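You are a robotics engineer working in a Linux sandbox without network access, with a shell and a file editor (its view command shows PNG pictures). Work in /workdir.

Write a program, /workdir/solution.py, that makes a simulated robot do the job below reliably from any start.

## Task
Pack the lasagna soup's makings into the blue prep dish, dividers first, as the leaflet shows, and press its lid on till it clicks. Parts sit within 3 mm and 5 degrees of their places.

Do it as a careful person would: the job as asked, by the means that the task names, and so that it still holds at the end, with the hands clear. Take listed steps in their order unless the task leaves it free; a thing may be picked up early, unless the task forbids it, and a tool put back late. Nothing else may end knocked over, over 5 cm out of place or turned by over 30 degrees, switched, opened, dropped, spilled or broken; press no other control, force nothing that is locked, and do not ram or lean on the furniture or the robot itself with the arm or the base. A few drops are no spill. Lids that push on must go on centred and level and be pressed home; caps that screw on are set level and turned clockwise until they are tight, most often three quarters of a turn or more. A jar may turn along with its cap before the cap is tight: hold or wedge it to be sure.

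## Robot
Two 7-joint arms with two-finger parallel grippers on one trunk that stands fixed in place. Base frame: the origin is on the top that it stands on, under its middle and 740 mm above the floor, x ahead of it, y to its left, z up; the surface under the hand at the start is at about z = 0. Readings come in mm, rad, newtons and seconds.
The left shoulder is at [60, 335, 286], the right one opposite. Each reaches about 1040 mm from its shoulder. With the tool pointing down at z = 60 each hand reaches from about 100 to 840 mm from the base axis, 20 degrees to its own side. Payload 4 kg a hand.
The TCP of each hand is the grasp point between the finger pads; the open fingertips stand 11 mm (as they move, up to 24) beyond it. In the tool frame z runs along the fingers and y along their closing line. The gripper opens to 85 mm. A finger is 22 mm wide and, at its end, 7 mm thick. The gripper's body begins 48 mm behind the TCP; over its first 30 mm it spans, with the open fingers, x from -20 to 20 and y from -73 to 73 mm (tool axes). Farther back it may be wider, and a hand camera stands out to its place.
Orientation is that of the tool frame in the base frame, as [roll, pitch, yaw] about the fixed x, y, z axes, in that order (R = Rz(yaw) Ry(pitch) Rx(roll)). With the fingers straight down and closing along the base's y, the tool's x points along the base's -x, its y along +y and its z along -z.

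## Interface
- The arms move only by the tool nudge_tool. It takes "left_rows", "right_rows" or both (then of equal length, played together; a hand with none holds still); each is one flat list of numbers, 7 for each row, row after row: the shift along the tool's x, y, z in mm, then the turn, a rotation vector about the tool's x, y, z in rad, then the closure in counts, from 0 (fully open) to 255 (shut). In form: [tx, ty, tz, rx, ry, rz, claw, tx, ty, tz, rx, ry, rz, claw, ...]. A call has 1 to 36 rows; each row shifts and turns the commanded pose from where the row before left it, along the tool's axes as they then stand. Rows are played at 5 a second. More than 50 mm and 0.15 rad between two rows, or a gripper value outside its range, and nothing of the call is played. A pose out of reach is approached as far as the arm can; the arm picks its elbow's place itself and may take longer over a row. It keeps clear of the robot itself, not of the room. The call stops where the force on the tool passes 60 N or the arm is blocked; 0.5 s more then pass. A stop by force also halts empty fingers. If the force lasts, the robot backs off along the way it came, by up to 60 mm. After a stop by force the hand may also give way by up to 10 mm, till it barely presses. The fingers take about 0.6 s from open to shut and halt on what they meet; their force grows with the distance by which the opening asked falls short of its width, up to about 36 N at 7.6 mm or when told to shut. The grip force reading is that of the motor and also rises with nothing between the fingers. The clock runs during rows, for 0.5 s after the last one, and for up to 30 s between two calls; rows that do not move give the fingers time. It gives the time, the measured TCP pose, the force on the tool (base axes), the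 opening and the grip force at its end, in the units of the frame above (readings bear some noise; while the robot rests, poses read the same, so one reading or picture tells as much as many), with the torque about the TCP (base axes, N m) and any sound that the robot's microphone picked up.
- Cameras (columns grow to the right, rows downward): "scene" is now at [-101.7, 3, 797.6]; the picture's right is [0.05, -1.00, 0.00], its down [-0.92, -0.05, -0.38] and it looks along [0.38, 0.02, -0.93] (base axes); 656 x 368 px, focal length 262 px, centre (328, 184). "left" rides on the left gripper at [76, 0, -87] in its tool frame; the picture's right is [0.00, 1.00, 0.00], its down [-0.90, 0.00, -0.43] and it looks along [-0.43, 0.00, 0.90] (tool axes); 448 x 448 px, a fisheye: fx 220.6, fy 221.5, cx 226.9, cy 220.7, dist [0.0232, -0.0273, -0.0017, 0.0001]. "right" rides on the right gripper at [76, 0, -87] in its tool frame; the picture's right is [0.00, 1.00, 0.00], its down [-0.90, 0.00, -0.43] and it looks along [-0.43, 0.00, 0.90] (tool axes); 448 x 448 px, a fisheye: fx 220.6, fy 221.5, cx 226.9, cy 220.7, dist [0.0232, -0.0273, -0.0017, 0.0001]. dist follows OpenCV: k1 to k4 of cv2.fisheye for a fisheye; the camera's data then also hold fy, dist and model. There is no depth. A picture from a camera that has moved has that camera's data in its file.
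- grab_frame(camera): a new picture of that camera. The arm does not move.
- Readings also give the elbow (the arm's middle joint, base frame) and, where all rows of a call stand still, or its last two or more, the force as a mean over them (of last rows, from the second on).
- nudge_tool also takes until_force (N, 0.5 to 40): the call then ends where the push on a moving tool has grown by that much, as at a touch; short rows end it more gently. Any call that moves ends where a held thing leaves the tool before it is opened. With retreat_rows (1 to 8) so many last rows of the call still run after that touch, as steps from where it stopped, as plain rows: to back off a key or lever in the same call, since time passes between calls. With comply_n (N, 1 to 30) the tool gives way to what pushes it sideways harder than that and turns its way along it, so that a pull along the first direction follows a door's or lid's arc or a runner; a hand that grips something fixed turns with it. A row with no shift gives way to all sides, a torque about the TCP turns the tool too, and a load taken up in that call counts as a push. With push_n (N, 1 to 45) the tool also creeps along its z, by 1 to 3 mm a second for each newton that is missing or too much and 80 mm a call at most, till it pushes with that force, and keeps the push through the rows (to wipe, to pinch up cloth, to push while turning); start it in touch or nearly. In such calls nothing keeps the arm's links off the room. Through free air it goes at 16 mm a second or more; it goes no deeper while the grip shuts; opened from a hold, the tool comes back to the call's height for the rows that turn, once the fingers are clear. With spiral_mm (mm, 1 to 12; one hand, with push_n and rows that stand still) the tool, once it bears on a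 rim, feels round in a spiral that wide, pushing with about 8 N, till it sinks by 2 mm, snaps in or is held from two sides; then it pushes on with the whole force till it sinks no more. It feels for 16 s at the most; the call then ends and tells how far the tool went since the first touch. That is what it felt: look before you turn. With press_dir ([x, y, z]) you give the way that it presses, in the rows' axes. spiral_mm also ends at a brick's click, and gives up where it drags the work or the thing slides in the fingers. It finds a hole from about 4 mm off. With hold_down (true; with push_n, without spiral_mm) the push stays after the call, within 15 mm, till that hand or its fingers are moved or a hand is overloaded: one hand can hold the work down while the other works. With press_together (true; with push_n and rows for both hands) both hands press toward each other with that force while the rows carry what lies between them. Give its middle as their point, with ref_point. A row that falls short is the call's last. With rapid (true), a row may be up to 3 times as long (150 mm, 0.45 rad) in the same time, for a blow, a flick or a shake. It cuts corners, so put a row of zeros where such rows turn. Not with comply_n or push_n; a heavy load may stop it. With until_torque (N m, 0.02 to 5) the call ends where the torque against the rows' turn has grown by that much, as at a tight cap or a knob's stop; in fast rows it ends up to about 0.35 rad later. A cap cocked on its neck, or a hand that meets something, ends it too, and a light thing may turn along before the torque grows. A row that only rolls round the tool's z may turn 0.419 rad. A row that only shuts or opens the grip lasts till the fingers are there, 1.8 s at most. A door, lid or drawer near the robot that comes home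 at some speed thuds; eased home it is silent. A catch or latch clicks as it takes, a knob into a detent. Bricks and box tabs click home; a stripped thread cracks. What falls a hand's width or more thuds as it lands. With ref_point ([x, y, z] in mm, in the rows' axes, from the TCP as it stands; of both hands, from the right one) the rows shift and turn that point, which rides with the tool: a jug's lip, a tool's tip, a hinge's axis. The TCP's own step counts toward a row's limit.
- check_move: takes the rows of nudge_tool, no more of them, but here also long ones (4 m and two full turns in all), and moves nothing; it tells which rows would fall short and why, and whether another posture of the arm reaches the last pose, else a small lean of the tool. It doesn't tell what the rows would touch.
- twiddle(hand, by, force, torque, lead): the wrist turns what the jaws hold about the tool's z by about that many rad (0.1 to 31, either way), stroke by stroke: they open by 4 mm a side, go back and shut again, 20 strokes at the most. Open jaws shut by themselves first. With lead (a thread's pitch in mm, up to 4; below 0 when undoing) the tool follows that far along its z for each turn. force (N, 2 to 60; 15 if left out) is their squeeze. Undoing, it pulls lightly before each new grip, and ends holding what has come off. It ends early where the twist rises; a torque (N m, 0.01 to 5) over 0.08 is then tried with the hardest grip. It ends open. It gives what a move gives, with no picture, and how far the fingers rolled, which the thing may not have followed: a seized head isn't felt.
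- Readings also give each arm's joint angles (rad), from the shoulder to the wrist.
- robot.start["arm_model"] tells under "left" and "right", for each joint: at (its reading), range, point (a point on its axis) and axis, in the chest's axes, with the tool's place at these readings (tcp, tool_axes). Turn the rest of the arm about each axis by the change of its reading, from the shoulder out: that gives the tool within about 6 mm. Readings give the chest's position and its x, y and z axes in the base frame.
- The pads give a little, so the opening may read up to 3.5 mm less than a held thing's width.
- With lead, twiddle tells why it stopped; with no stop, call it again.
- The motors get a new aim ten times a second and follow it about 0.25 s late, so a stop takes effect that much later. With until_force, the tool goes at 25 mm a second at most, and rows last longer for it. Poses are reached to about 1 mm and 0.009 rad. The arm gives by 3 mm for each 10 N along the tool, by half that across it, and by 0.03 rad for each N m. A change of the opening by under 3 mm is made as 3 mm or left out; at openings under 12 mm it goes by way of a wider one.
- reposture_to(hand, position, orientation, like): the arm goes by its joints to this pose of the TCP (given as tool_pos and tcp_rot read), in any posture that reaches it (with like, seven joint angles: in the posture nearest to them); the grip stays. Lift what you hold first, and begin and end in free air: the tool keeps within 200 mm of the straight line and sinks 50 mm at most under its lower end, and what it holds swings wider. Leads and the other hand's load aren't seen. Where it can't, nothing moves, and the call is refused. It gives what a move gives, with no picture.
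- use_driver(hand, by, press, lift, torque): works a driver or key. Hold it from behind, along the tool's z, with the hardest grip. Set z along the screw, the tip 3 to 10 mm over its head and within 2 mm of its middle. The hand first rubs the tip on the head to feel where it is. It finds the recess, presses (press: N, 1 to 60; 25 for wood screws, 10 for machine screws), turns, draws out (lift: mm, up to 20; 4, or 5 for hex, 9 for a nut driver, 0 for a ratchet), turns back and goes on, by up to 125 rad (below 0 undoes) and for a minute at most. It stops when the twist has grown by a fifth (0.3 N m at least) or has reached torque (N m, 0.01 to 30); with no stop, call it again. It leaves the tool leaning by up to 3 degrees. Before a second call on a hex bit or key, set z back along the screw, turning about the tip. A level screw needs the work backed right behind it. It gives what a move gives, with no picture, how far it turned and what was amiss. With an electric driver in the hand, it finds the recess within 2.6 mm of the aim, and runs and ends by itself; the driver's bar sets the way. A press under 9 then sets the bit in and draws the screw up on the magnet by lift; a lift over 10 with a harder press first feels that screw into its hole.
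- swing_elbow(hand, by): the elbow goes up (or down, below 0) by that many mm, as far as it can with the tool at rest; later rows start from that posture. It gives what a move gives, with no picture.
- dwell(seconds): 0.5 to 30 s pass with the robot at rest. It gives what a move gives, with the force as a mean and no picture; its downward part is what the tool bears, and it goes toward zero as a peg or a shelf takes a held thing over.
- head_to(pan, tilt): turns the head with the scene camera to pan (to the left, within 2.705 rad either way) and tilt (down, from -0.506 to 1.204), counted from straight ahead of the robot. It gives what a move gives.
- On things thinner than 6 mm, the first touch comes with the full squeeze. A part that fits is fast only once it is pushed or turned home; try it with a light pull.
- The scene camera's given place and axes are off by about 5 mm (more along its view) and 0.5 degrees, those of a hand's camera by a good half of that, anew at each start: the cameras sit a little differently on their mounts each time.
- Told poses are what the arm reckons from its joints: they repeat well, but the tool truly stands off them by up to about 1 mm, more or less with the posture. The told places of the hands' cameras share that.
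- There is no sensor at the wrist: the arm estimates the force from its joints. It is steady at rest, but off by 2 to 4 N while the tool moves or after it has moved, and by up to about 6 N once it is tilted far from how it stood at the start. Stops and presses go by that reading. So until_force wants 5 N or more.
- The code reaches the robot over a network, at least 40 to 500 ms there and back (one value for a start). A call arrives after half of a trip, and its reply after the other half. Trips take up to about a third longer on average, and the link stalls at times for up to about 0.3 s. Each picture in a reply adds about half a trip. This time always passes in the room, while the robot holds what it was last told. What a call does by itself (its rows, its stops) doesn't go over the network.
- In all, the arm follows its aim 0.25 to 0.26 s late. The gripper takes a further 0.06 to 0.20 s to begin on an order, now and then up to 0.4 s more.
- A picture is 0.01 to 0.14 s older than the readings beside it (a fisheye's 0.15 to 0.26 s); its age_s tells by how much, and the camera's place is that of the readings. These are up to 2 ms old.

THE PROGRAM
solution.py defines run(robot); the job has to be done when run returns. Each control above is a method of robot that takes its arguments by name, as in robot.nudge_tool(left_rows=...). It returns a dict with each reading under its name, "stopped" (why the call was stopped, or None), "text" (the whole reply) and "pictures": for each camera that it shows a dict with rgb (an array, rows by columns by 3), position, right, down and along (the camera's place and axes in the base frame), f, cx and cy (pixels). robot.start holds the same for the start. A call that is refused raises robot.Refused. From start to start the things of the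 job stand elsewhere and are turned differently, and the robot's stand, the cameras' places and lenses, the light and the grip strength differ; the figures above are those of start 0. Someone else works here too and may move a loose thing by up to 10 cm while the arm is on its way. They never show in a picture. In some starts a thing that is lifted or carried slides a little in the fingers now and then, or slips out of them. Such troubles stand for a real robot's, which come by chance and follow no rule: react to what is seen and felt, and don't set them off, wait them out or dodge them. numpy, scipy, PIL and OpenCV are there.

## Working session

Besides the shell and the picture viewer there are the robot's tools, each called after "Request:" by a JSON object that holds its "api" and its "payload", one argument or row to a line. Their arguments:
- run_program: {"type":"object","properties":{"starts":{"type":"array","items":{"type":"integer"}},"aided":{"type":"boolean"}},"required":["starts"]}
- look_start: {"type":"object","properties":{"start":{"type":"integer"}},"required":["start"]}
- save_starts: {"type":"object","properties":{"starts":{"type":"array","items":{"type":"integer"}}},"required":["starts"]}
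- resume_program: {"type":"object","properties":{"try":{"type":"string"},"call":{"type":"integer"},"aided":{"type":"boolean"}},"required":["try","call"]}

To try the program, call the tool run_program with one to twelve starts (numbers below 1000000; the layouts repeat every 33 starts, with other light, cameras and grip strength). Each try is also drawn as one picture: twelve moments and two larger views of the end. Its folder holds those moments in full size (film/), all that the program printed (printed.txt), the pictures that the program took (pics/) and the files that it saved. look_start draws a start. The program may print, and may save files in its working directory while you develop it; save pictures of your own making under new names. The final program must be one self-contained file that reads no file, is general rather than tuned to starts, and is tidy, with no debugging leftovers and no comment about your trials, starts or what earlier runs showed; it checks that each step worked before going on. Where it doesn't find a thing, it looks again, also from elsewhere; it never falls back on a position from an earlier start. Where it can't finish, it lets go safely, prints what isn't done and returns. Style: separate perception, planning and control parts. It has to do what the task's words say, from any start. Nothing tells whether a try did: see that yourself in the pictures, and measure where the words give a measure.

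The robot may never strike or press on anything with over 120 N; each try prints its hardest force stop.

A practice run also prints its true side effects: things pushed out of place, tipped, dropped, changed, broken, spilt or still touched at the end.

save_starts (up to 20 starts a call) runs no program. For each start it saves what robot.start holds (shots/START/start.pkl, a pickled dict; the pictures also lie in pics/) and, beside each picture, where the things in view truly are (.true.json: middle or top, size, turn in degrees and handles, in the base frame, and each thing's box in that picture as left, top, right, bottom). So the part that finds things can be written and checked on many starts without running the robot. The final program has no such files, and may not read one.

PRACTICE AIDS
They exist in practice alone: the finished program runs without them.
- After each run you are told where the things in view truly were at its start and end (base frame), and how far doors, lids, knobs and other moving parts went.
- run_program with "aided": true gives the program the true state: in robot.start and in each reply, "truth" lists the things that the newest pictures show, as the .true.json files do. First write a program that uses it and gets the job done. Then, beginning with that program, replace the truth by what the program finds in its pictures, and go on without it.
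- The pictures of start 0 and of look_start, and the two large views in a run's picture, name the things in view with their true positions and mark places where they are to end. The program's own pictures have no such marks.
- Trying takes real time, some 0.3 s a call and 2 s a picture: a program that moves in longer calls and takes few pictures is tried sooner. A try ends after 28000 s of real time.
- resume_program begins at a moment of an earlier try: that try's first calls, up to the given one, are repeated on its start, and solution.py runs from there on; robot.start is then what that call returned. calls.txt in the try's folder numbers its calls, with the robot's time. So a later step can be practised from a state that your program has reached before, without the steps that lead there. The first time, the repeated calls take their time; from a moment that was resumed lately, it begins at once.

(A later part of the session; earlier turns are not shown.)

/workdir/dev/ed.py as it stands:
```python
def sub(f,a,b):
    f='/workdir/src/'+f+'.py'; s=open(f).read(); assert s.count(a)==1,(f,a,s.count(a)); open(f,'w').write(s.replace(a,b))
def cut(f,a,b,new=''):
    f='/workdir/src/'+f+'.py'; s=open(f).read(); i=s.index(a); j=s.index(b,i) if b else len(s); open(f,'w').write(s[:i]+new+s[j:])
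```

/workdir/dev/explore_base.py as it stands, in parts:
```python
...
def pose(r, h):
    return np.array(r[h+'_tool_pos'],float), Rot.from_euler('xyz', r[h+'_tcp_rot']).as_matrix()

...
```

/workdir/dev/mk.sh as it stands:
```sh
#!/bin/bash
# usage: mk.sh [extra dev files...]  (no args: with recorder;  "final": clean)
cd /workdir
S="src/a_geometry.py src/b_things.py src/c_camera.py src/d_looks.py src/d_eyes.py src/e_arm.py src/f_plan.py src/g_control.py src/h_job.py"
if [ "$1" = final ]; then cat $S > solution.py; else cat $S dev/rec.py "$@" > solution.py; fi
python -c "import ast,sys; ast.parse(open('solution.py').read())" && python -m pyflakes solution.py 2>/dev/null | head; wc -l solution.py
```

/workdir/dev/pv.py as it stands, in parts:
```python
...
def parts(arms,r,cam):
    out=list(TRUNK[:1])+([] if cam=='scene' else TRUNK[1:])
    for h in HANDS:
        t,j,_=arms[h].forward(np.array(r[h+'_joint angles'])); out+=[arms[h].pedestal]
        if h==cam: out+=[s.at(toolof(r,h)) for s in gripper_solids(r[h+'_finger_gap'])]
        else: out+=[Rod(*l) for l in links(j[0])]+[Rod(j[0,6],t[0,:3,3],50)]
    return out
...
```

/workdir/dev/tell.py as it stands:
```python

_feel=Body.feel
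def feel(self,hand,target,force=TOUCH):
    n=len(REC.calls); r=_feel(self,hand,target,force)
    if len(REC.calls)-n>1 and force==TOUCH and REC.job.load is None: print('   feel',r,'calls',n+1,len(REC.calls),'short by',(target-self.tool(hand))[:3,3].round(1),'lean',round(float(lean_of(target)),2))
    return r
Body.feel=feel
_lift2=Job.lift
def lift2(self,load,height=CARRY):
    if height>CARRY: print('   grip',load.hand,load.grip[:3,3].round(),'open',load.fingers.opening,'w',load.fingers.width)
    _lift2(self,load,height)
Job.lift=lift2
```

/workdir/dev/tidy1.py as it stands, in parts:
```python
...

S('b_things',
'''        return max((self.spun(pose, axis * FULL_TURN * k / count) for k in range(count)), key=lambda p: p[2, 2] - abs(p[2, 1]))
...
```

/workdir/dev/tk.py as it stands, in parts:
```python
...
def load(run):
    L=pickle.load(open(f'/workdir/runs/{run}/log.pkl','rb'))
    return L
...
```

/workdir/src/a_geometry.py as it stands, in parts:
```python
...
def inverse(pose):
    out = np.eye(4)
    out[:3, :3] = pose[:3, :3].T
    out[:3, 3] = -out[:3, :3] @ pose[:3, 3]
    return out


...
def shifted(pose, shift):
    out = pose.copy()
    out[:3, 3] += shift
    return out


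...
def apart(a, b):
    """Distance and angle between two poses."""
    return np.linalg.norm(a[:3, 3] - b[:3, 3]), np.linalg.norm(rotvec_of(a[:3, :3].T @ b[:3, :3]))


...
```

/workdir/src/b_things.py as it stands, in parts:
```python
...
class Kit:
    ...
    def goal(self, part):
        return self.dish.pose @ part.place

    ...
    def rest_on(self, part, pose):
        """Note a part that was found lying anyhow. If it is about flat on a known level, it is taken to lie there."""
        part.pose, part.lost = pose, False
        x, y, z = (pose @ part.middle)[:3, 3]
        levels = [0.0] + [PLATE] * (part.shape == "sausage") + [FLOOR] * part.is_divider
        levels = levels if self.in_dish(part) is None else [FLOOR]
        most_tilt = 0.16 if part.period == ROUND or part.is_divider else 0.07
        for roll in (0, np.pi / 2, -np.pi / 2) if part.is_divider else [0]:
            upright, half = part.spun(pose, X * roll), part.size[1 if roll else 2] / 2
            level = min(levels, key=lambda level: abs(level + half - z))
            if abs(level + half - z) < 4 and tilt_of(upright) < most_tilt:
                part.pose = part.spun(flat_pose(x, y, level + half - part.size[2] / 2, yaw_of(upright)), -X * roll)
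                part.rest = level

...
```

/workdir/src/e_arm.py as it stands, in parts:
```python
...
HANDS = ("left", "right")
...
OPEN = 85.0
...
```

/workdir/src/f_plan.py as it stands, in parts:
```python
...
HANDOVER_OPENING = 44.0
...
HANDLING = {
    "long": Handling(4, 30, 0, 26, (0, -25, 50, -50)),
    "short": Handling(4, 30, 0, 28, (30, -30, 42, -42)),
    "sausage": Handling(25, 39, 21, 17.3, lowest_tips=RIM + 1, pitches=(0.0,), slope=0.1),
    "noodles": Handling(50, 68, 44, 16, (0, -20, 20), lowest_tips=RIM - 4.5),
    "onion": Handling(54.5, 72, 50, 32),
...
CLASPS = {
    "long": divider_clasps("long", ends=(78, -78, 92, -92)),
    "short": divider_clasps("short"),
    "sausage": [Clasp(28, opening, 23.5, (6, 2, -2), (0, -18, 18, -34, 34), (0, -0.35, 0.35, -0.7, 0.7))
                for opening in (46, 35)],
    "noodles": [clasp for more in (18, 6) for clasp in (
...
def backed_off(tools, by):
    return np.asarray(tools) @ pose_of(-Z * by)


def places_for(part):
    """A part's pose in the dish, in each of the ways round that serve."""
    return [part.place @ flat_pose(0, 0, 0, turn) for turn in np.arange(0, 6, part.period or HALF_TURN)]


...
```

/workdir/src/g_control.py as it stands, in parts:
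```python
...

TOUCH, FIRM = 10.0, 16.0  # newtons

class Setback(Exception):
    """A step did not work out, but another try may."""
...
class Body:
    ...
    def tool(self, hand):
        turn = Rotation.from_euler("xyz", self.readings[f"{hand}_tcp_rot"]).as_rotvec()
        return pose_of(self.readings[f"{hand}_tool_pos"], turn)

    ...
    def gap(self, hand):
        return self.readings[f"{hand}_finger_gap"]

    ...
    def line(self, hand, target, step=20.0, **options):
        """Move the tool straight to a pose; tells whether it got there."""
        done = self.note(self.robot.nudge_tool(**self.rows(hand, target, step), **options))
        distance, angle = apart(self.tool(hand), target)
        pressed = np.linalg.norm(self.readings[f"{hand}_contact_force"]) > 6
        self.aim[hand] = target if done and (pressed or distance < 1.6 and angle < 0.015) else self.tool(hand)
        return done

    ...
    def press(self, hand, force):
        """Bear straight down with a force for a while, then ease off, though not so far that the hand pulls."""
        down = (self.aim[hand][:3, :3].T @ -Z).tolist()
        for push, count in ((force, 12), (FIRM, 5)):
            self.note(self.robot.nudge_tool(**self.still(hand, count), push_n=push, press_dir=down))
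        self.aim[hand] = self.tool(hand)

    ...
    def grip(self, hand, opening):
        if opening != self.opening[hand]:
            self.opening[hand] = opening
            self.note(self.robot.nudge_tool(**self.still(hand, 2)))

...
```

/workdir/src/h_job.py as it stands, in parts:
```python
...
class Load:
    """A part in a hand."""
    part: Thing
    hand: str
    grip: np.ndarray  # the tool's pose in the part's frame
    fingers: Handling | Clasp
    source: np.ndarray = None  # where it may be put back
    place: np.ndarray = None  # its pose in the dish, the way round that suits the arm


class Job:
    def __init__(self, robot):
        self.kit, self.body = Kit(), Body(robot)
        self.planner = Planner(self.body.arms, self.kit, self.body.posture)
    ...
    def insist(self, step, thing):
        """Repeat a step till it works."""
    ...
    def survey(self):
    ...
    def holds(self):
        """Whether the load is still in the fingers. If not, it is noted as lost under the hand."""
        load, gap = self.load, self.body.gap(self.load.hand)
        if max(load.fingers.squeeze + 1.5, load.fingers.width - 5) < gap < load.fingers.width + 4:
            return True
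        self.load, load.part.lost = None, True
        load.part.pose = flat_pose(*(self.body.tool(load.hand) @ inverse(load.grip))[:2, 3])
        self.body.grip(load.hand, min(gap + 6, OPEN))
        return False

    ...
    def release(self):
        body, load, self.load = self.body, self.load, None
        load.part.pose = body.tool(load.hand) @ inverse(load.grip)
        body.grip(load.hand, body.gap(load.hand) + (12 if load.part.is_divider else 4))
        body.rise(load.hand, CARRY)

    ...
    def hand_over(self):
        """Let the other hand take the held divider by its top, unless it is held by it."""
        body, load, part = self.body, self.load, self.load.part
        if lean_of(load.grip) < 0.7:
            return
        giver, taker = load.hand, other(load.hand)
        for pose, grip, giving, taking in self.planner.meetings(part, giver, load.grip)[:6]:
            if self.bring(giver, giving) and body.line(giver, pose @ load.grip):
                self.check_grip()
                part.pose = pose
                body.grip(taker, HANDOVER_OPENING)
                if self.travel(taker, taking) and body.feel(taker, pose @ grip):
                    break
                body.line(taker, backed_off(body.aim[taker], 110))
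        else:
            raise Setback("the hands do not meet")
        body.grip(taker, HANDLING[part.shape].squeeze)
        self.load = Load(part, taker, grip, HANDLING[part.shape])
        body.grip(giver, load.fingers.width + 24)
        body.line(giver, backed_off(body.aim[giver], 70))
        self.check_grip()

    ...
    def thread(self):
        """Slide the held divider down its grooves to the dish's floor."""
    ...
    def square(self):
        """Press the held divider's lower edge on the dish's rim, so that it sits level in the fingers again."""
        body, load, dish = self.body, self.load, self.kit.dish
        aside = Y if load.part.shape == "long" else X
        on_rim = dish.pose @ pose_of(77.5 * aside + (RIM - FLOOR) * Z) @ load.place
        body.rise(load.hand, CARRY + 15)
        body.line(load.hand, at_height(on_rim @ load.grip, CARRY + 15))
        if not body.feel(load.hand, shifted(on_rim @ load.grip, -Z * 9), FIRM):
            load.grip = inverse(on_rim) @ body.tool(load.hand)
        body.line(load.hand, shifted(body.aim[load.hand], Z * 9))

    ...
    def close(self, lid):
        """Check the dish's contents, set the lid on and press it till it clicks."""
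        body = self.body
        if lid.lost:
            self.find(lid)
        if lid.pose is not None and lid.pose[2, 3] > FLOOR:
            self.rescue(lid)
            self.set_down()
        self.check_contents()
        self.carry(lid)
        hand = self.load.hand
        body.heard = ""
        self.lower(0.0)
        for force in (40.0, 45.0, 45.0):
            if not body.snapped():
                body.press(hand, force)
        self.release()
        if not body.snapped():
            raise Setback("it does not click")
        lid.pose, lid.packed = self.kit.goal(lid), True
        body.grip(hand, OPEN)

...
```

```bash
cd /workdir; python - <<'E'
import pickle,numpy as np
np.set_printoptions(precision=2,suppress=True,linewidth=200)
R=pickle.load(open('runs/062_start540/rec.pkl','rb'))
for i,(n,kw,r) in enumerate(R['calls']):
    if 43<=i+1<=63 or 76<=i+1<=100:
        h=kw.get('hand') or ('left' if 'left_rows' in kw else 'right' if 'right_rows' in kw else None)
        if 'refused' in r: print(i+1,n,h,'REFUSED',np.round(kw['position']),np.array(kw['like'])); continue
        if h is None or h+'_tool_pos' not in r: print(i+1,n); continue
        T=[t for t in r.get('truth',[]) if t['name']=='short divider']
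        print(i+1,n[:5],h,np.round(r[h+'_tool_pos']),np.array(r[h+'_tcp_rot']),'gap',r['left_finger_gap'],r['right_finger_gap'],str(r['stopped'])[:40],(np.round(T[0]['centre']),T[0]['tilt'],T[0]['yaw']) if T else '')
E
```

```text
43 nudge left [ 144. -256.   22.] [3.14 0.   1.4 ] gap 64.3 85.3 None (array([ 137., -296.,    2.]), 90, -100.0)
44 nudge left [ 144. -257.   22.] [3.14 0.   1.4 ] gap 47.9 85.3 None (array([ 137., -296.,    2.]), 90, -100.0)
45 nudge left [ 145. -257.  176.] [3.14 0.   1.4 ] gap 49.0 85.3 None (array([ 142., -288.,  130.]), 100, -95.0)
46 repos left [312. -56. 258.] [2.48 0.33 1.02] gap 49.0 85.3 None (array([ 317., -106.,  236.]), 136, -96.0)
47 reposture_to left REFUSED [312. -56. 257.] [1.03 0.07 0.   2.27 0.67 0.1  1.34]
48 reposture_to left REFUSED [320. -25. 293.] [ 1.07 -0.05  0.04  2.27  0.65  0.22 -0.72]
49 reposture_to left REFUSED [325.  12. 328.] [ 1.07 -0.18  0.04  2.27  0.65  0.35 -0.72]
50 reposture_to left REFUSED [325.  77. 374.] [ 1.07 -0.38  0.04  2.27  0.65  0.55 -0.72]
51 repos left [354.  66. 134.] [-2.99 -0.05  2.14] gap 49.0 85.3 None (array([365.,  40.,  87.]), 91, -59.0)
52 repos left [403.  -9. 242.] [-1.85 -0.25  2.46] gap 49.0 85.3 None (array([395., -60., 219.]), 28, -77.0)
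53 nudge left [363. -52. 226.] [-1.85 -0.25  2.46] gap 49.0 85.3 None (array([ 356., -102.,  202.]), 29, -77.0)
54 nudge right [ 411. -258.  926.] [ 2.19 -1.26  1.18] gap 49.0 44.5 None (array([ 355., -101.,  202.]), 28, -77.0)
55 repos right [ 405. -158.  330.] [ 2.86 -0.26  2.46] gap 49.0 44.5 None (array([ 355., -102.,  202.]), 28, -77.0)
56 nudge right [ 403. -118.  228.] [ 2.86 -0.26  2.46] gap 49.0 44.5 None (array([ 355., -102.,  202.]), 28, -77.0)
57 nudge right [ 403. -118.  228.] [ 2.86 -0.26  2.46] gap 49.0 0.0 None (array([ 355., -102.,  202.]), 28, -77.0)
58 nudge left [363. -52. 226.] [-1.85 -0.25  2.46] gap 72.4 0.0 None (array([335.,  11.,  24.]), 3, -83.0)
59 nudge left [409.  -2. 245.] [-1.85 -0.25  2.46] gap 72.4 0.0 None (array([334.,  11.,  24.]), 0, -83.0)
60 nudge right [ 403. -118.  228.] [ 2.86 -0.26  2.46] gap 72.4 6.1 None (array([334.,  11.,  24.]), 0, -83.0)
61 dwell
62 repos left [540.  81. 473.] [-2.85  0.47  2.35] gap 72.4 6.1 None (array([334.,  11.,  24.]), 0, -83.0)
63 repos left [410. 258. 926.] [1.88 0.93 1.62] gap 72.4 6.1 None (array([334.,  11.,  24.]), 0, -83.0)
76 grab_frame
77 repos right [350. -17. 156.] [-3.03  0.    1.69] gap 72.4 85.3 None (array([334.,  11.,  24.]), 0, -83.0)
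78 nudge right [351. -17. 156.] [-3.03  0.    1.69] gap 72.4 30.3 None (array([334.,  11.,  24.]), 0, -83.0)
79 nudge right [346. -18. 116.] [-3.03  0.    1.69] gap 72.4 30.3 None (array([334.,  11.,  24.]), 0, -83.0)
80 nudge right [338. -19.  47.] [-3.03  0.    1.69] gap 72.4 30.3 None (array([334.,  11.,  24.]), 0, -83.0)
81 nudge right [338. -19.  47.] [-3.03  0.    1.69] gap 72.4 4.1 None (array([332.,  11.,  24.]), 7, -83.0)
82 nudge right [338. -19. 175.] [-3.03  0.    1.69] gap 72.4 4.1 None (array([332.,  10., 152.]), 6, -83.0)
83 repos right [178.  47. 135.] [ 3.14 -0.   -3.09] gap 72.4 4.1 None (array([148.,  46., 111.]), 0, 3.0)
84 dwell
85 grab_frame
86 nudge right [173.  46. 134.] [-3.14 -0.   -3.09] gap 72.4 4.1 None (array([143.,  44., 111.]), 0, 3.0)
87 nudge right [173.  46. 116.] [-3.14 -0.   -3.09] gap 72.4 4.1 None (array([143.,  44.,  93.]), 0, 3.0)
88 dwell
89 grab_frame
90 nudge right [174.  46. 118.] [-3.14 -0.1  -3.09] gap 72.4 4.1 None (array([142.,  44.,  98.]), 6, 3.0)
91 nudge right [174.  45. 103.] [-3.14 -0.1  -3.09] gap 72.4 4.1 None (array([142.,  44.,  83.]), 6, 3.0)
92 nudge right [179.  47. 103.] [-3.14 -0.1  -3.09] gap 72.4 4.1 None (array([147.,  45.,  83.]), 6, 3.0)
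93 nudge right [177.  47.  98.] [ 3.14 -0.02 -3.09] gap 72.4 4.1 stopped in row 4 (right hand): the force (array([147.,  45.,  76.]), 3, 3.0)
94 nudge right [177.  47.  98.] [ 3.13 -0.01 -3.09] gap 72.4 4.1 None (array([146.,  46.,  76.]), 2, 3.0)
95 nudge right [177.  46.  79.] [ 3.13 -0.   -3.09] gap 72.4 4.1 stopped in row 7 (right hand): the force (array([147.,  45.,  63.]), 13, 3.0)
96 nudge right [177.  46.  78.] [ 3.14 -0.01 -3.09] gap 72.4 4.1 stopped in row 3 (right hand): the force (array([147.,  45.,  63.]), 13, 3.0)
97 nudge right [177.  46. 150.] [ 3.13 -0.01 -3.09] gap 72.4 4.1 None (array([147.,  45., 134.]), 13, 3.0)
98 nudge right [176. -32. 150.] [-3.14  0.   -3.08] gap 72.4 4.1 None (array([146., -33., 134.]), 13, 3.0)
99 nudge right [176. -31. 111.] [-3.14  0.01 -3.09] gap 72.4 4.1 stopped in row 10 (right hand): the forc (array([146., -33.,  96.]), 12, 3.0)
100 nudge right [176. -31. 111.] [ 3.14  0.01 -3.09] gap 72.4 4.1 stopped in row 3 (right hand): the force (array([147., -33.,  96.]), 12, 3.0)
```

```bash
cd /workdir/dev; python - <<'E'
from ed import *
sub('h_job','''        load, gap = self.load, self.body.gap(self.load.hand)
        if max(load.fingers.squeeze + 1.5, load.fingers.width - 5) < gap < load.fingers.width + 4:
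            return True
''','''        load, gap = self.load, self.body.gap(self.load.hand)
        if load.explains(gap):
            return True
''')
sub('h_job','''the way round that suits the arm

''','''the way round that suits the arm

    def explains(self, gap):
        return max(self.fingers.squeeze + 1.5, self.fingers.width - 5) < gap < self.fingers.width + 4

''')
sub('h_job','''        body.grip(taker, HANDLING[part.shape].squeeze)
        self.load = Load(part, taker, grip, HANDLING[part.shape])
        body.grip(giver''','''        taken = Load(part, taker, grip, HANDLING[part.shape])
        body.grip(taker, taken.fingers.squeeze)
        if not taken.explains(body.gap(taker)):
            body.grip(taker, HANDOVER_OPENING)
            body.line(taker, backed_off(body.aim[taker], 110))
            raise Setback("the other hand misses it")
        self.load = taken
        body.grip(giver''')
sub('h_job','''shifted(on_rim @ load.grip, -Z * 9), FIRM):''','''shifted(on_rim @ load.grip, -Z * 14), HARD):''')
sub('g_control','''TOUCH, FIRM = 10.0, 16.0  # newtons''','''TOUCH, FIRM, HARD = 10.0, 16.0, 32.0  # newtons''')
sub('b_things','''            if abs(level + half - z) < 4 and''','''            if abs(level + half - max(z, half)) < 4 and''')
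E
cd ..; grep -n "def square" -A12 src/h_job.py; python - <<'E'
import pickle,numpy as np
np.set_printoptions(precision=2,suppress=True,linewidth=200)
R=pickle.load(open('runs/062_start540/rec.pkl','rb'))
for i,(n,kw,r) in enumerate(R['calls']):
    if 94<=i+1<=124 and 'right_rows' in kw:
        T=[t for t in r.get('truth',[]) if t['name']=='short divider']
        print(i+1,np.round(r['right_tool_pos'],1),np.round(r['right_contact_force']),kw.get('until_force'),str(r['stopped'])[:20],(np.round(T[0]['centre']),T[0]['tilt']) if T else '')
E
```

```text
401:    def square(self):
402-        """Press the held divider's lower edge on the dish's rim, so that it sits level in the fingers again."""
403-        body, load, dish = self.body, self.load, self.kit.dish
404-        aside = Y if load.part.shape == "long" else X
405-        on_rim = dish.pose @ pose_of(77.5 * aside + (RIM - FLOOR) * Z) @ load.place
406-        body.rise(load.hand, CARRY + 15)
407-        body.line(load.hand, at_height(on_rim @ load.grip, CARRY + 15))
408-        if not body.feel(load.hand, shifted(on_rim @ load.grip, -Z * 14), HARD):
409-            load.grip = inverse(on_rim) @ body.tool(load.hand)
410-        body.line(load.hand, shifted(body.aim[load.hand], Z * 9))
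411-
412-    def pack(self, part):
413-        """Bring a part to its place from wherever it is."""
94 [176.7  46.9  97.8] [ 2. -2.  7.] 10.0 None (array([146.,  46.,  76.]), 2)
95 [177.1  46.4  78.7] [-3. -1.  3.] 16.0 stopped in row 7 (ri (array([147.,  45.,  63.]), 13)
96 [176.9  46.5  78.1] [-2.  1.  3.] 16.0 stopped in row 3 (ri (array([147.,  45.,  63.]), 13)
97 [176.9  46.5 149.5] [-1.  0.  1.] None None (array([147.,  45., 134.]), 13)
98 [175.6 -31.8 149.5] [-2.  0.  1.] None None (array([146., -33., 134.]), 13)
99 [175.8 -31.2 111.3] [-4. -2.  2.] 16.0 stopped in row 10 (r (array([146., -33.,  96.]), 12)
100 [176.5 -31.2 111.2] [-4. -2.  4.] 16.0 stopped in row 3 (ri (array([147., -33.,  96.]), 12)
101 [176.5 -31.8 120. ] [-4. -0.  3.] None None (array([147., -33., 104.]), 12)
104 [176.3 -31.6 134.8] [-2.  0.  2.] None None (array([147., -33., 119.]), 12)
109 [176.   46.5 135. ] [-3.  0.  2.] None None (array([147.,  45., 119.]), 11)
110 [176.3  46.7 117.8] [-2.  1.  2.] 10.0 None (array([147.,  45., 102.]), 12)
113 [178.6  46.4 120. ] [-4.  1.  1.] 10.0 None (array([148.,  45., 108.]), 18)
114 [178.7  46.3 104.5] [-2.  0.  3.] 10.0 None (array([148.,  45.,  92.]), 18)
115 [183.7  47.1 104.4] [-3.  1.  3.] 10.0 None (array([153.,  46.,  92.]), 18)
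116 [177.6  46.6  95.9] [-3.  2.  2.] 10.0 None (array([148.,  45.,  80.]), 11)
117 [177.2  46.6  78.9] [-2.  0.  3.] 16.0 stopped in row 7 (ri (array([148.,  45.,  63.]), 12)
118 [177.1  46.5  78.4] [-2. -0.  1.] 16.0 stopped in row 4 (ri (array([147.,  45.,  63.]), 13)
119 [177.1  46.5 148.9] [-4.  1.  2.] None None (array([148.,  45., 134.]), 12)
120 [179.6 -31.2 149.3] [-4.  2.  2.] None None (array([150., -32., 134.]), 12)
121 [180.  -30.5 110.5] [-2. -2.  2.] 16.0 stopped in row 11 (r (array([151., -32.,  95.]), 11)
122 [179.9 -30.7 110. ] [-2. -1.  3.] 16.0 stopped in row 3 (ri (array([151., -32.,  94.]), 10)
123 [179.8 -30.7 118.8] [-4. -1.  2.] None None (array([150., -32., 102.]), 10)
```

```bash
cd /workdir/dev; python - <<'E'
from ed import *
sub('h_job','''shifted(on_rim @ load.grip, -Z * 14), HARD):
''','''shifted(on_rim @ load.grip, -Z * 9)):
            body.press(load.hand, HARD)
''')
sub('g_control','''10.0, 16.0, 32.0''','''10.0, 16.0, 40.0''')
sub('h_job','''for force in (40.0, 45.0, 45.0):''','''for force in (HARD, HARD + 5, HARD + 5):''')
E
cd ..; head -2 runs/062_start540/calls.txt; sed -n 194,198p runs/062_start540/calls.txt
cat > dev/res2.py <<'E'

# ---------------- resume shim: go on with a divider that is jammed
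RUN,CALL,PART='062_start540',89,1
ORIG=pickle.load(open(f'/workdir/runs/{RUN}/rec.pkl','rb'))
class Started:
    def __init__(s,robot): s._r=robot; s.now=robot.start; s.start=ORIG['start']; s.Refused=robot.Refused
    def __getattr__(s,n): return getattr(s._r,n)
_run2=run
def run(robot):
    S=Started(robot)
    def do(J):
        J.body.readings=S.now; J.body.aim={h:J.body.tool(h) for h in HANDS}; J.body.opening={h:min(J.body.gap(h),OPEN) for h in HANDS}
        p=[p for p in ORIG['pics'] if p['call']>=CALL][0]; st=p['kit']
        for t in J.kit.things: t.pose,t.packed=st[t.name]; t.first_pose=t.pose
        J.kit.dish.sided=True
        part=J.kit.parts[PART]; _,hand,grip=p['load']; J.body.opening[hand]=0
        J.load=Load(part,hand,grip,CLASPS['short'][0])
        J.load.place=min(places_for(part),key=lambda q:apart(J.kit.dish.pose@q@grip,J.body.tool(hand))[1])
        J.square(); print(grip[:3,3],J.load.grip[:3,3],[(t['centre'],t['tilt']) for t in REC.truth if t['name']=='short divider'])
        J.thread(); J.release()
    Job.do=do
    _run2(S)
E
dev/mk.sh dev/res2.py dev/tell.py
```

```text
1 3.4 s reposture_to
2 6.5 s reposture_to
194 392.0 s nudge_tool
195 394.8 s nudge_tool
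196 396.1 s nudge_tool
197 397.1 s nudge_tool
198 398.3 s dwell
2412 solution.py
```

Request:
{"api": "resume_program", "payload": {
  "try": "062_start540",
  "call": 192,
  "aided": true
}}

```text
start 540: the program ran to its end; ended at 404 s after 9 calls; force stops 0; side effects: none; picture: runs/063_start540/film.png
truly, at the start (base frame, mm): prep dish middle [147.0, 74.0, 29.0], turned -87.0 degrees; long divider middle [251.0, -328.0, 30.0], turned -117.0 degrees; short divider middle [209.0, -306.0, 30.0], turned -117.0 degrees; browned sausage middle [438.0, 357.0, 19.0], turned -121.0 degrees; browned sausage middle [480.0, 329.0, 19.0], turned -126.0 degrees; lasagna noodle bundle middle [147.0, 428.0, 13.0], turned 163.0 degrees; onion tub middle [382.0, 76.0, 21.0], turned -4.0 degrees; spinach tub middle [245.0, 259.0, 21.0], turned 109.0 degrees; dish lid middle [481.0, -363.0, 17.0], turned 9.0 degrees; leaflet middle [614.0, 2.0, 133.0], turned -93.0 degrees; divider holder middle [230.0, -317.0, 10.0], turned -117.0 degrees; oblong plate middle [459.0, 343.0, 6.0], turned -124.0 degrees
truly, at the end (base frame, mm): prep dish middle [147.0, 75.0, 29.0], turned -87.0 degrees; long divider middle [147.0, 75.0, 30.0], turned -87.0 degrees; short divider middle [272.0, 40.0, 2.0], turned -104.0 degrees; browned sausage middle [438.0, 357.0, 19.0], turned -121.0 degrees; browned sausage middle [480.0, 329.0, 19.0], turned -126.0 degrees; lasagna noodle bundle middle [147.0, 428.0, 13.0], turned 163.0 degrees; onion tub middle [382.0, 76.0, 21.0], turned -4.0 degrees; spinach tub middle [245.0, 259.0, 21.0], turned 109.0 degrees; dish lid middle [481.0, -363.0, 17.0], turned 9.0 degrees; divider holder middle [230.0, -317.0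, 10.0], turned -117.0 degrees; leaflet middle [614.0, 2.0, 133.0], turned -93.0 degrees
  > square short divider call 0
[24.62 -0.02 51.37] [24.62 -0.02 51.37] [([272.0, 40.0, 2.0], 90)]
Not finished: it is not in the fingers. Not in place: short divider, first sausage, second sausage, noodle bundle, onion tub, spinach tub, lid.
TRUE long(0.0,0.0,0|0,0) shor(123.0,-11.5,-6|73,90) sausage ? sausage ? nood(-314.5,56.5,-6|70,0) onio(-179.2,99.0,-6|0,0) spin(-71.5,277.3,-6|0,0) lid(454.9,310.6,-50|-84,0)
cpu 0 pics 0
```

```bash
cd /workdir; cat > dev/jam.py <<'E'

# ---- practice only: miss the grooves at the first try
_thr=threading; JAMMED=set()
def threading(part,target,grip):
    steps=_thr(part,target,grip)
    if part.name in JAMMED: return steps
    JAMMED.add(part.name); goal=target@inverse(grip); way=np.sign(grip[0,3]) or 1.0
    return [shifted(s,-goal[:3,0]*way*5.5) for s in steps]
_sq=Job.square
def sq(self):
    t=lambda:[(x['centre'][2],x['tilt']) for x in REC.truth if x['name']==self.load.part.name]
    a,g=t(),self.load.grip[:3,3].round(1); _sq(self); print('    tilt',a,'->',t(),'grip',g,self.load.grip[:3,3].round(1))
Job.square=sq
def do(J):
    J.survey(); J.insist(J.inspect_dish,J.kit.dish)
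    for p in J.kit.parts[:2]: J.insist(J.pack,p)
Job.do=do
E
dev/mk.sh dev/jam.py dev/tell.py
```

```text
2407 solution.py
```

Request:
{"api": "run_program", "payload": {
  "starts": [560,561,562],
  "aided": true
}}

```text
start 560: the program ran to its end; ended at 186 s after 115 calls; force stops 0; side effects: none; picture: runs/064_start560/film.png
truly, at the start (base frame, mm): prep dish middle [327.0, -44.0, 29.0], turned 168.0 degrees; long divider middle [258.0, -347.0, 30.0], turned -100.0 degrees; short divider middle [210.0, -339.0, 30.0], turned -100.0 degrees; browned sausage middle [396.0, 278.0, 19.0], turned -105.0 degrees; browned sausage middle [443.0, 262.0, 19.0], turned -110.0 degrees; lasagna noodle bundle middle [224.0, 195.0, 13.0], turned -5.0 degrees; onion tub middle [90.0, 232.0, 21.0], turned -142.0 degrees; spinach tub middle [147.0, 117.0, 21.0], turned -168.0 degrees; dish lid middle [476.0, -355.0, 17.0], turned -173.0 degrees; leaflet middle [674.0, -17.0, 133.0], turned -82.0 degrees; oblong plate middle [420.0, 270.0, 6.0], turned -108.0 degrees; divider holder middle [234.0, -343.0, 10.0], turned -100.0 degrees
truly, at the end (base frame, mm): prep dish middle [328.0, -46.0, 29.0], turned 169.0 degrees; long divider middle [327.0, -46.0, 30.0], turned 169.0 degrees; short divider middle [298.0, -40.0, 30.0], turned -101.0 degrees; browned sausage middle [396.0, 278.0, 19.0], turned -105.0 degrees; browned sausage middle [443.0, 262.0, 19.0], turned -110.0 degrees; lasagna noodle bundle middle [224.0, 195.0, 13.0], turned -5.0 degrees; onion tub middle [90.0, 232.0, 21.0], turned -142.0 degrees; spinach tub middle [147.0, 117.0, 21.0], turned -168.0 degrees; dish lid middle [476.0, -355.0, 17.0], turned -173.0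 degrees; oblong plate middle [420.0, 270.0, 6.0], turned -108.0 degrees; leaflet middle [674.0, -17.0, 133.0], turned -82.0 degrees; divider holder middle [234.0, -343.0, 10.0], turned -100.0 degrees
  > square long divider call 33
    tilt [(55.0, 15)] -> [(82.0, 0)] grip [ 0.3 -0.1 50.4] [-4.8  3.2 29.6]
  > square short divider call 86
    tilt [(57.0, 21)] -> [(82.0, 1)] grip [30.2  0.  52.3] [26.4 -2.  31.9]
All is packed and the lid is on.
TRUE long(1.0,0.2,0|0,0) shor(-0.2,-0.6,0|0,0) saus(-16.1,-378.3,-1|81,0) saus(-16.1,-346.3,-1|81,0) nood(186.1,-178.7,-6|6,0) onio(342.3,-33.1,-6|0,0) spin(37.7,-161.4,-6|0,0) lid(-204.2,275.1,-50|18,0)
cpu 10 pics 18

start 561: the program ran to its end; ended at 139 s after 86 calls; force stops 0; side effects: none; picture: runs/064_start561/film.png
truly, at the start (base frame, mm): prep dish middle [432.0, -75.0, 29.0], turned -76.0 degrees; long divider middle [186.0, -227.0, 30.0], turned -100.0 degrees; short divider middle [138.0, -219.0, 30.0], turned -100.0 degrees; browned sausage middle [441.0, 355.0, 19.0], turned -52.0 degrees; browned sausage middle [482.0, 384.0, 19.0], turned -57.0 degrees; lasagna noodle bundle middle [269.0, 196.0, 13.0], turned -39.0 degrees; onion tub middle [205.0, 11.0, 21.0], turned 68.0 degrees; spinach tub middle [500.0, 192.0, 21.0], turned 180.0 degrees; dish lid middle [501.0, -393.0, 17.0], turned -34.0 degrees; leaflet middle [700.0, 16.0, 133.0], turned -94.0 degrees; oblong plate middle [461.0, 370.0, 6.0], turned -55.0 degrees; divider holder middle [162.0, -223.0, 10.0], turned -100.0 degrees
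truly, at the end (base frame, mm): prep dish middle [432.0, -72.0, 29.0], turned -76.0 degrees; long divider middle [431.0, -72.0, 30.0], turned -76.0 degrees; short divider middle [438.0, -102.0, 30.0], turned 14.0 degrees; browned sausage middle [441.0, 355.0, 19.0], turned -52.0 degrees; browned sausage middle [482.0, 384.0, 19.0], turned -57.0 degrees; lasagna noodle bundle middle [269.0, 196.0, 13.0], turned -39.0 degrees; onion tub middle [205.0, 11.0, 21.0], turned 68.0 degrees; spinach tub middle [500.0, 192.0, 21.0], turned 180.0 degrees; dish lid middle [501.0, -393.0, 17.0], turned -34.0 degrees; divider holder middle [162.0, -223.0, 10.0], turned -100.0 degrees; leaflet middle [700.0, 16.0, 133.0], turned -94.0 degrees
  > square short divider call 57
    tilt [(75.0, 4)] -> [(82.0, 0)] grip [41.7  0.  52.4] [39.2  3.2 51.3]
All is packed and the lid is on.
TRUE long(-0.2,-1.0,0|0,0) shor(-1.4,-0.6,0|0,0) saus(-374.1,58.0,-1|24,0) saus(-374.1,90.0,-1|24,0) nood(-261.5,-55.3,-6|37,0) onio(24.6,-312.3,-6|0,0) spin(-98.9,336.3,-6|0,0) lid(328.2,-10.7,-50|42,0)
cpu 10 pics 15

start 562: the program ran to its end; ended at 223 s after 131 calls; force stops 0; side effects: none; picture: runs/064_start562/film.png
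truly, at the start (base frame, mm): prep dish middle [302.0, -6.0, 29.0], turned 147.0 degrees; long divider middle [220.0, -315.0, 30.0], turned -56.0 degrees; short divider middle [180.0, -342.0, 30.0], turned -56.0 degrees; browned sausage middle [448.0, 303.0, 19.0], turned -105.0 degrees; browned sausage middle [495.0, 287.0, 19.0], turned -110.0 degrees; lasagna noodle bundle middle [194.0, 181.0, 13.0], turned -165.0 degrees; onion tub middle [287.0, 313.0, 21.0], turned -45.0 degrees; spinach tub middle [495.0, 105.0, 21.0], turned 161.0 degrees; dish lid middle [387.0, -335.0, 17.0], turned 90.0 degrees; leaflet middle [680.0, -62.0, 133.0], turned -91.0 degrees; oblong plate middle [472.0, 295.0, 6.0], turned -108.0 degrees; divider holder middle [200.0, -329.0, 10.0], turned -56.0 degrees
truly, at the end (base frame, mm): prep dish middle [304.0, -6.0, 29.0], turned 147.0 degrees; long divider middle [304.0, -7.0, 30.0], turned 147.0 degrees; short divider middle [279.0, 9.0, 30.0], turned -123.0 degrees; browned sausage middle [448.0, 303.0, 19.0], turned -105.0 degrees; browned sausage middle [495.0, 287.0, 19.0], turned -110.0 degrees; lasagna noodle bundle middle [194.0, 181.0, 13.0], turned -165.0 degrees; onion tub middle [287.0, 313.0, 21.0], turned -45.0 degrees; spinach tub middle [495.0, 105.0, 21.0], turned 161.0 degrees; dish lid middle [387.0, -335.0, 17.0], turned 90.0 degrees; divider holder middle [200.0, -329.0, 10.0], turned -56.0 degrees; oblong plate middle [472.0, 295.0, 6.0], turned -108.0 degrees; leaflet middle [680.0, -62.0, 133.0], turned -91.0 degrees
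  > found long divider at [ 220. -316.   30.] tilt 0 (true [-0.  1.  0.] tilt 0) pic 6
  > square long divider call 52
    tilt [(55.0, 15)] -> [(83.0, 0)] grip [ 0.7 -0.2 50.4] [-5.   1.3 26.8]
  > square short divider call 103
    tilt [(61.0, 16)] -> [(85.0, 0)] grip [-30.8   0.1  52.4] [-32.9  -1.5  33.9]
All is packed and the lid is on.
TRUE long(-0.5,0.8,0|0,0) shor(1.0,0.9,0|0,0) saus(85.5,-391.6,-1|-72,0) saus(85.5,-359.6,-1|-72,0) nood(232.1,-58.9,-6|48,0) onio(294.4,-124.6,-6|0,0) spin(-231.1,6.1,-6|0,0) lid(-248.8,230.7,-50|-57,0)
cpu 20 pics 23
```

```bash
cd /workdir; cat dev/mk.sh; wc -l src/*; grep -n "HARD\|def square" -n src/*
```

```text
#!/bin/bash
# usage: mk.sh [extra dev files...]  (no args: with recorder;  "final": clean)
cd /workdir
S="src/a_geometry.py src/b_things.py src/c_camera.py src/d_looks.py src/d_eyes.py src/e_arm.py src/f_plan.py src/g_control.py src/h_job.py"
if [ "$1" = final ]; then cat $S > solution.py; else cat $S dev/rec.py "$@" > solution.py; fi
python -c "import ast,sys; ast.parse(open('solution.py').read())" && python -m pyflakes solution.py 2>/dev/null | head; wc -l solution.py
   157 src/a_geometry.py
   172 src/b_things.py
   310 src/c_camera.py
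   284 src/d_eyes.py
   236 src/d_looks.py
   115 src/e_arm.py
   377 src/f_plan.py
   122 src/g_control.py
   531 src/h_job.py
  2304 total
src/g_control.py:6:TOUCH, FIRM, HARD = 10.0, 16.0, 40.0  # newtons
src/h_job.py:401:    def square(self):
src/h_job.py:409:            body.press(load.hand, HARD)
src/h_job.py:490:        for force in (HARD, HARD + 5, HARD + 5):
```

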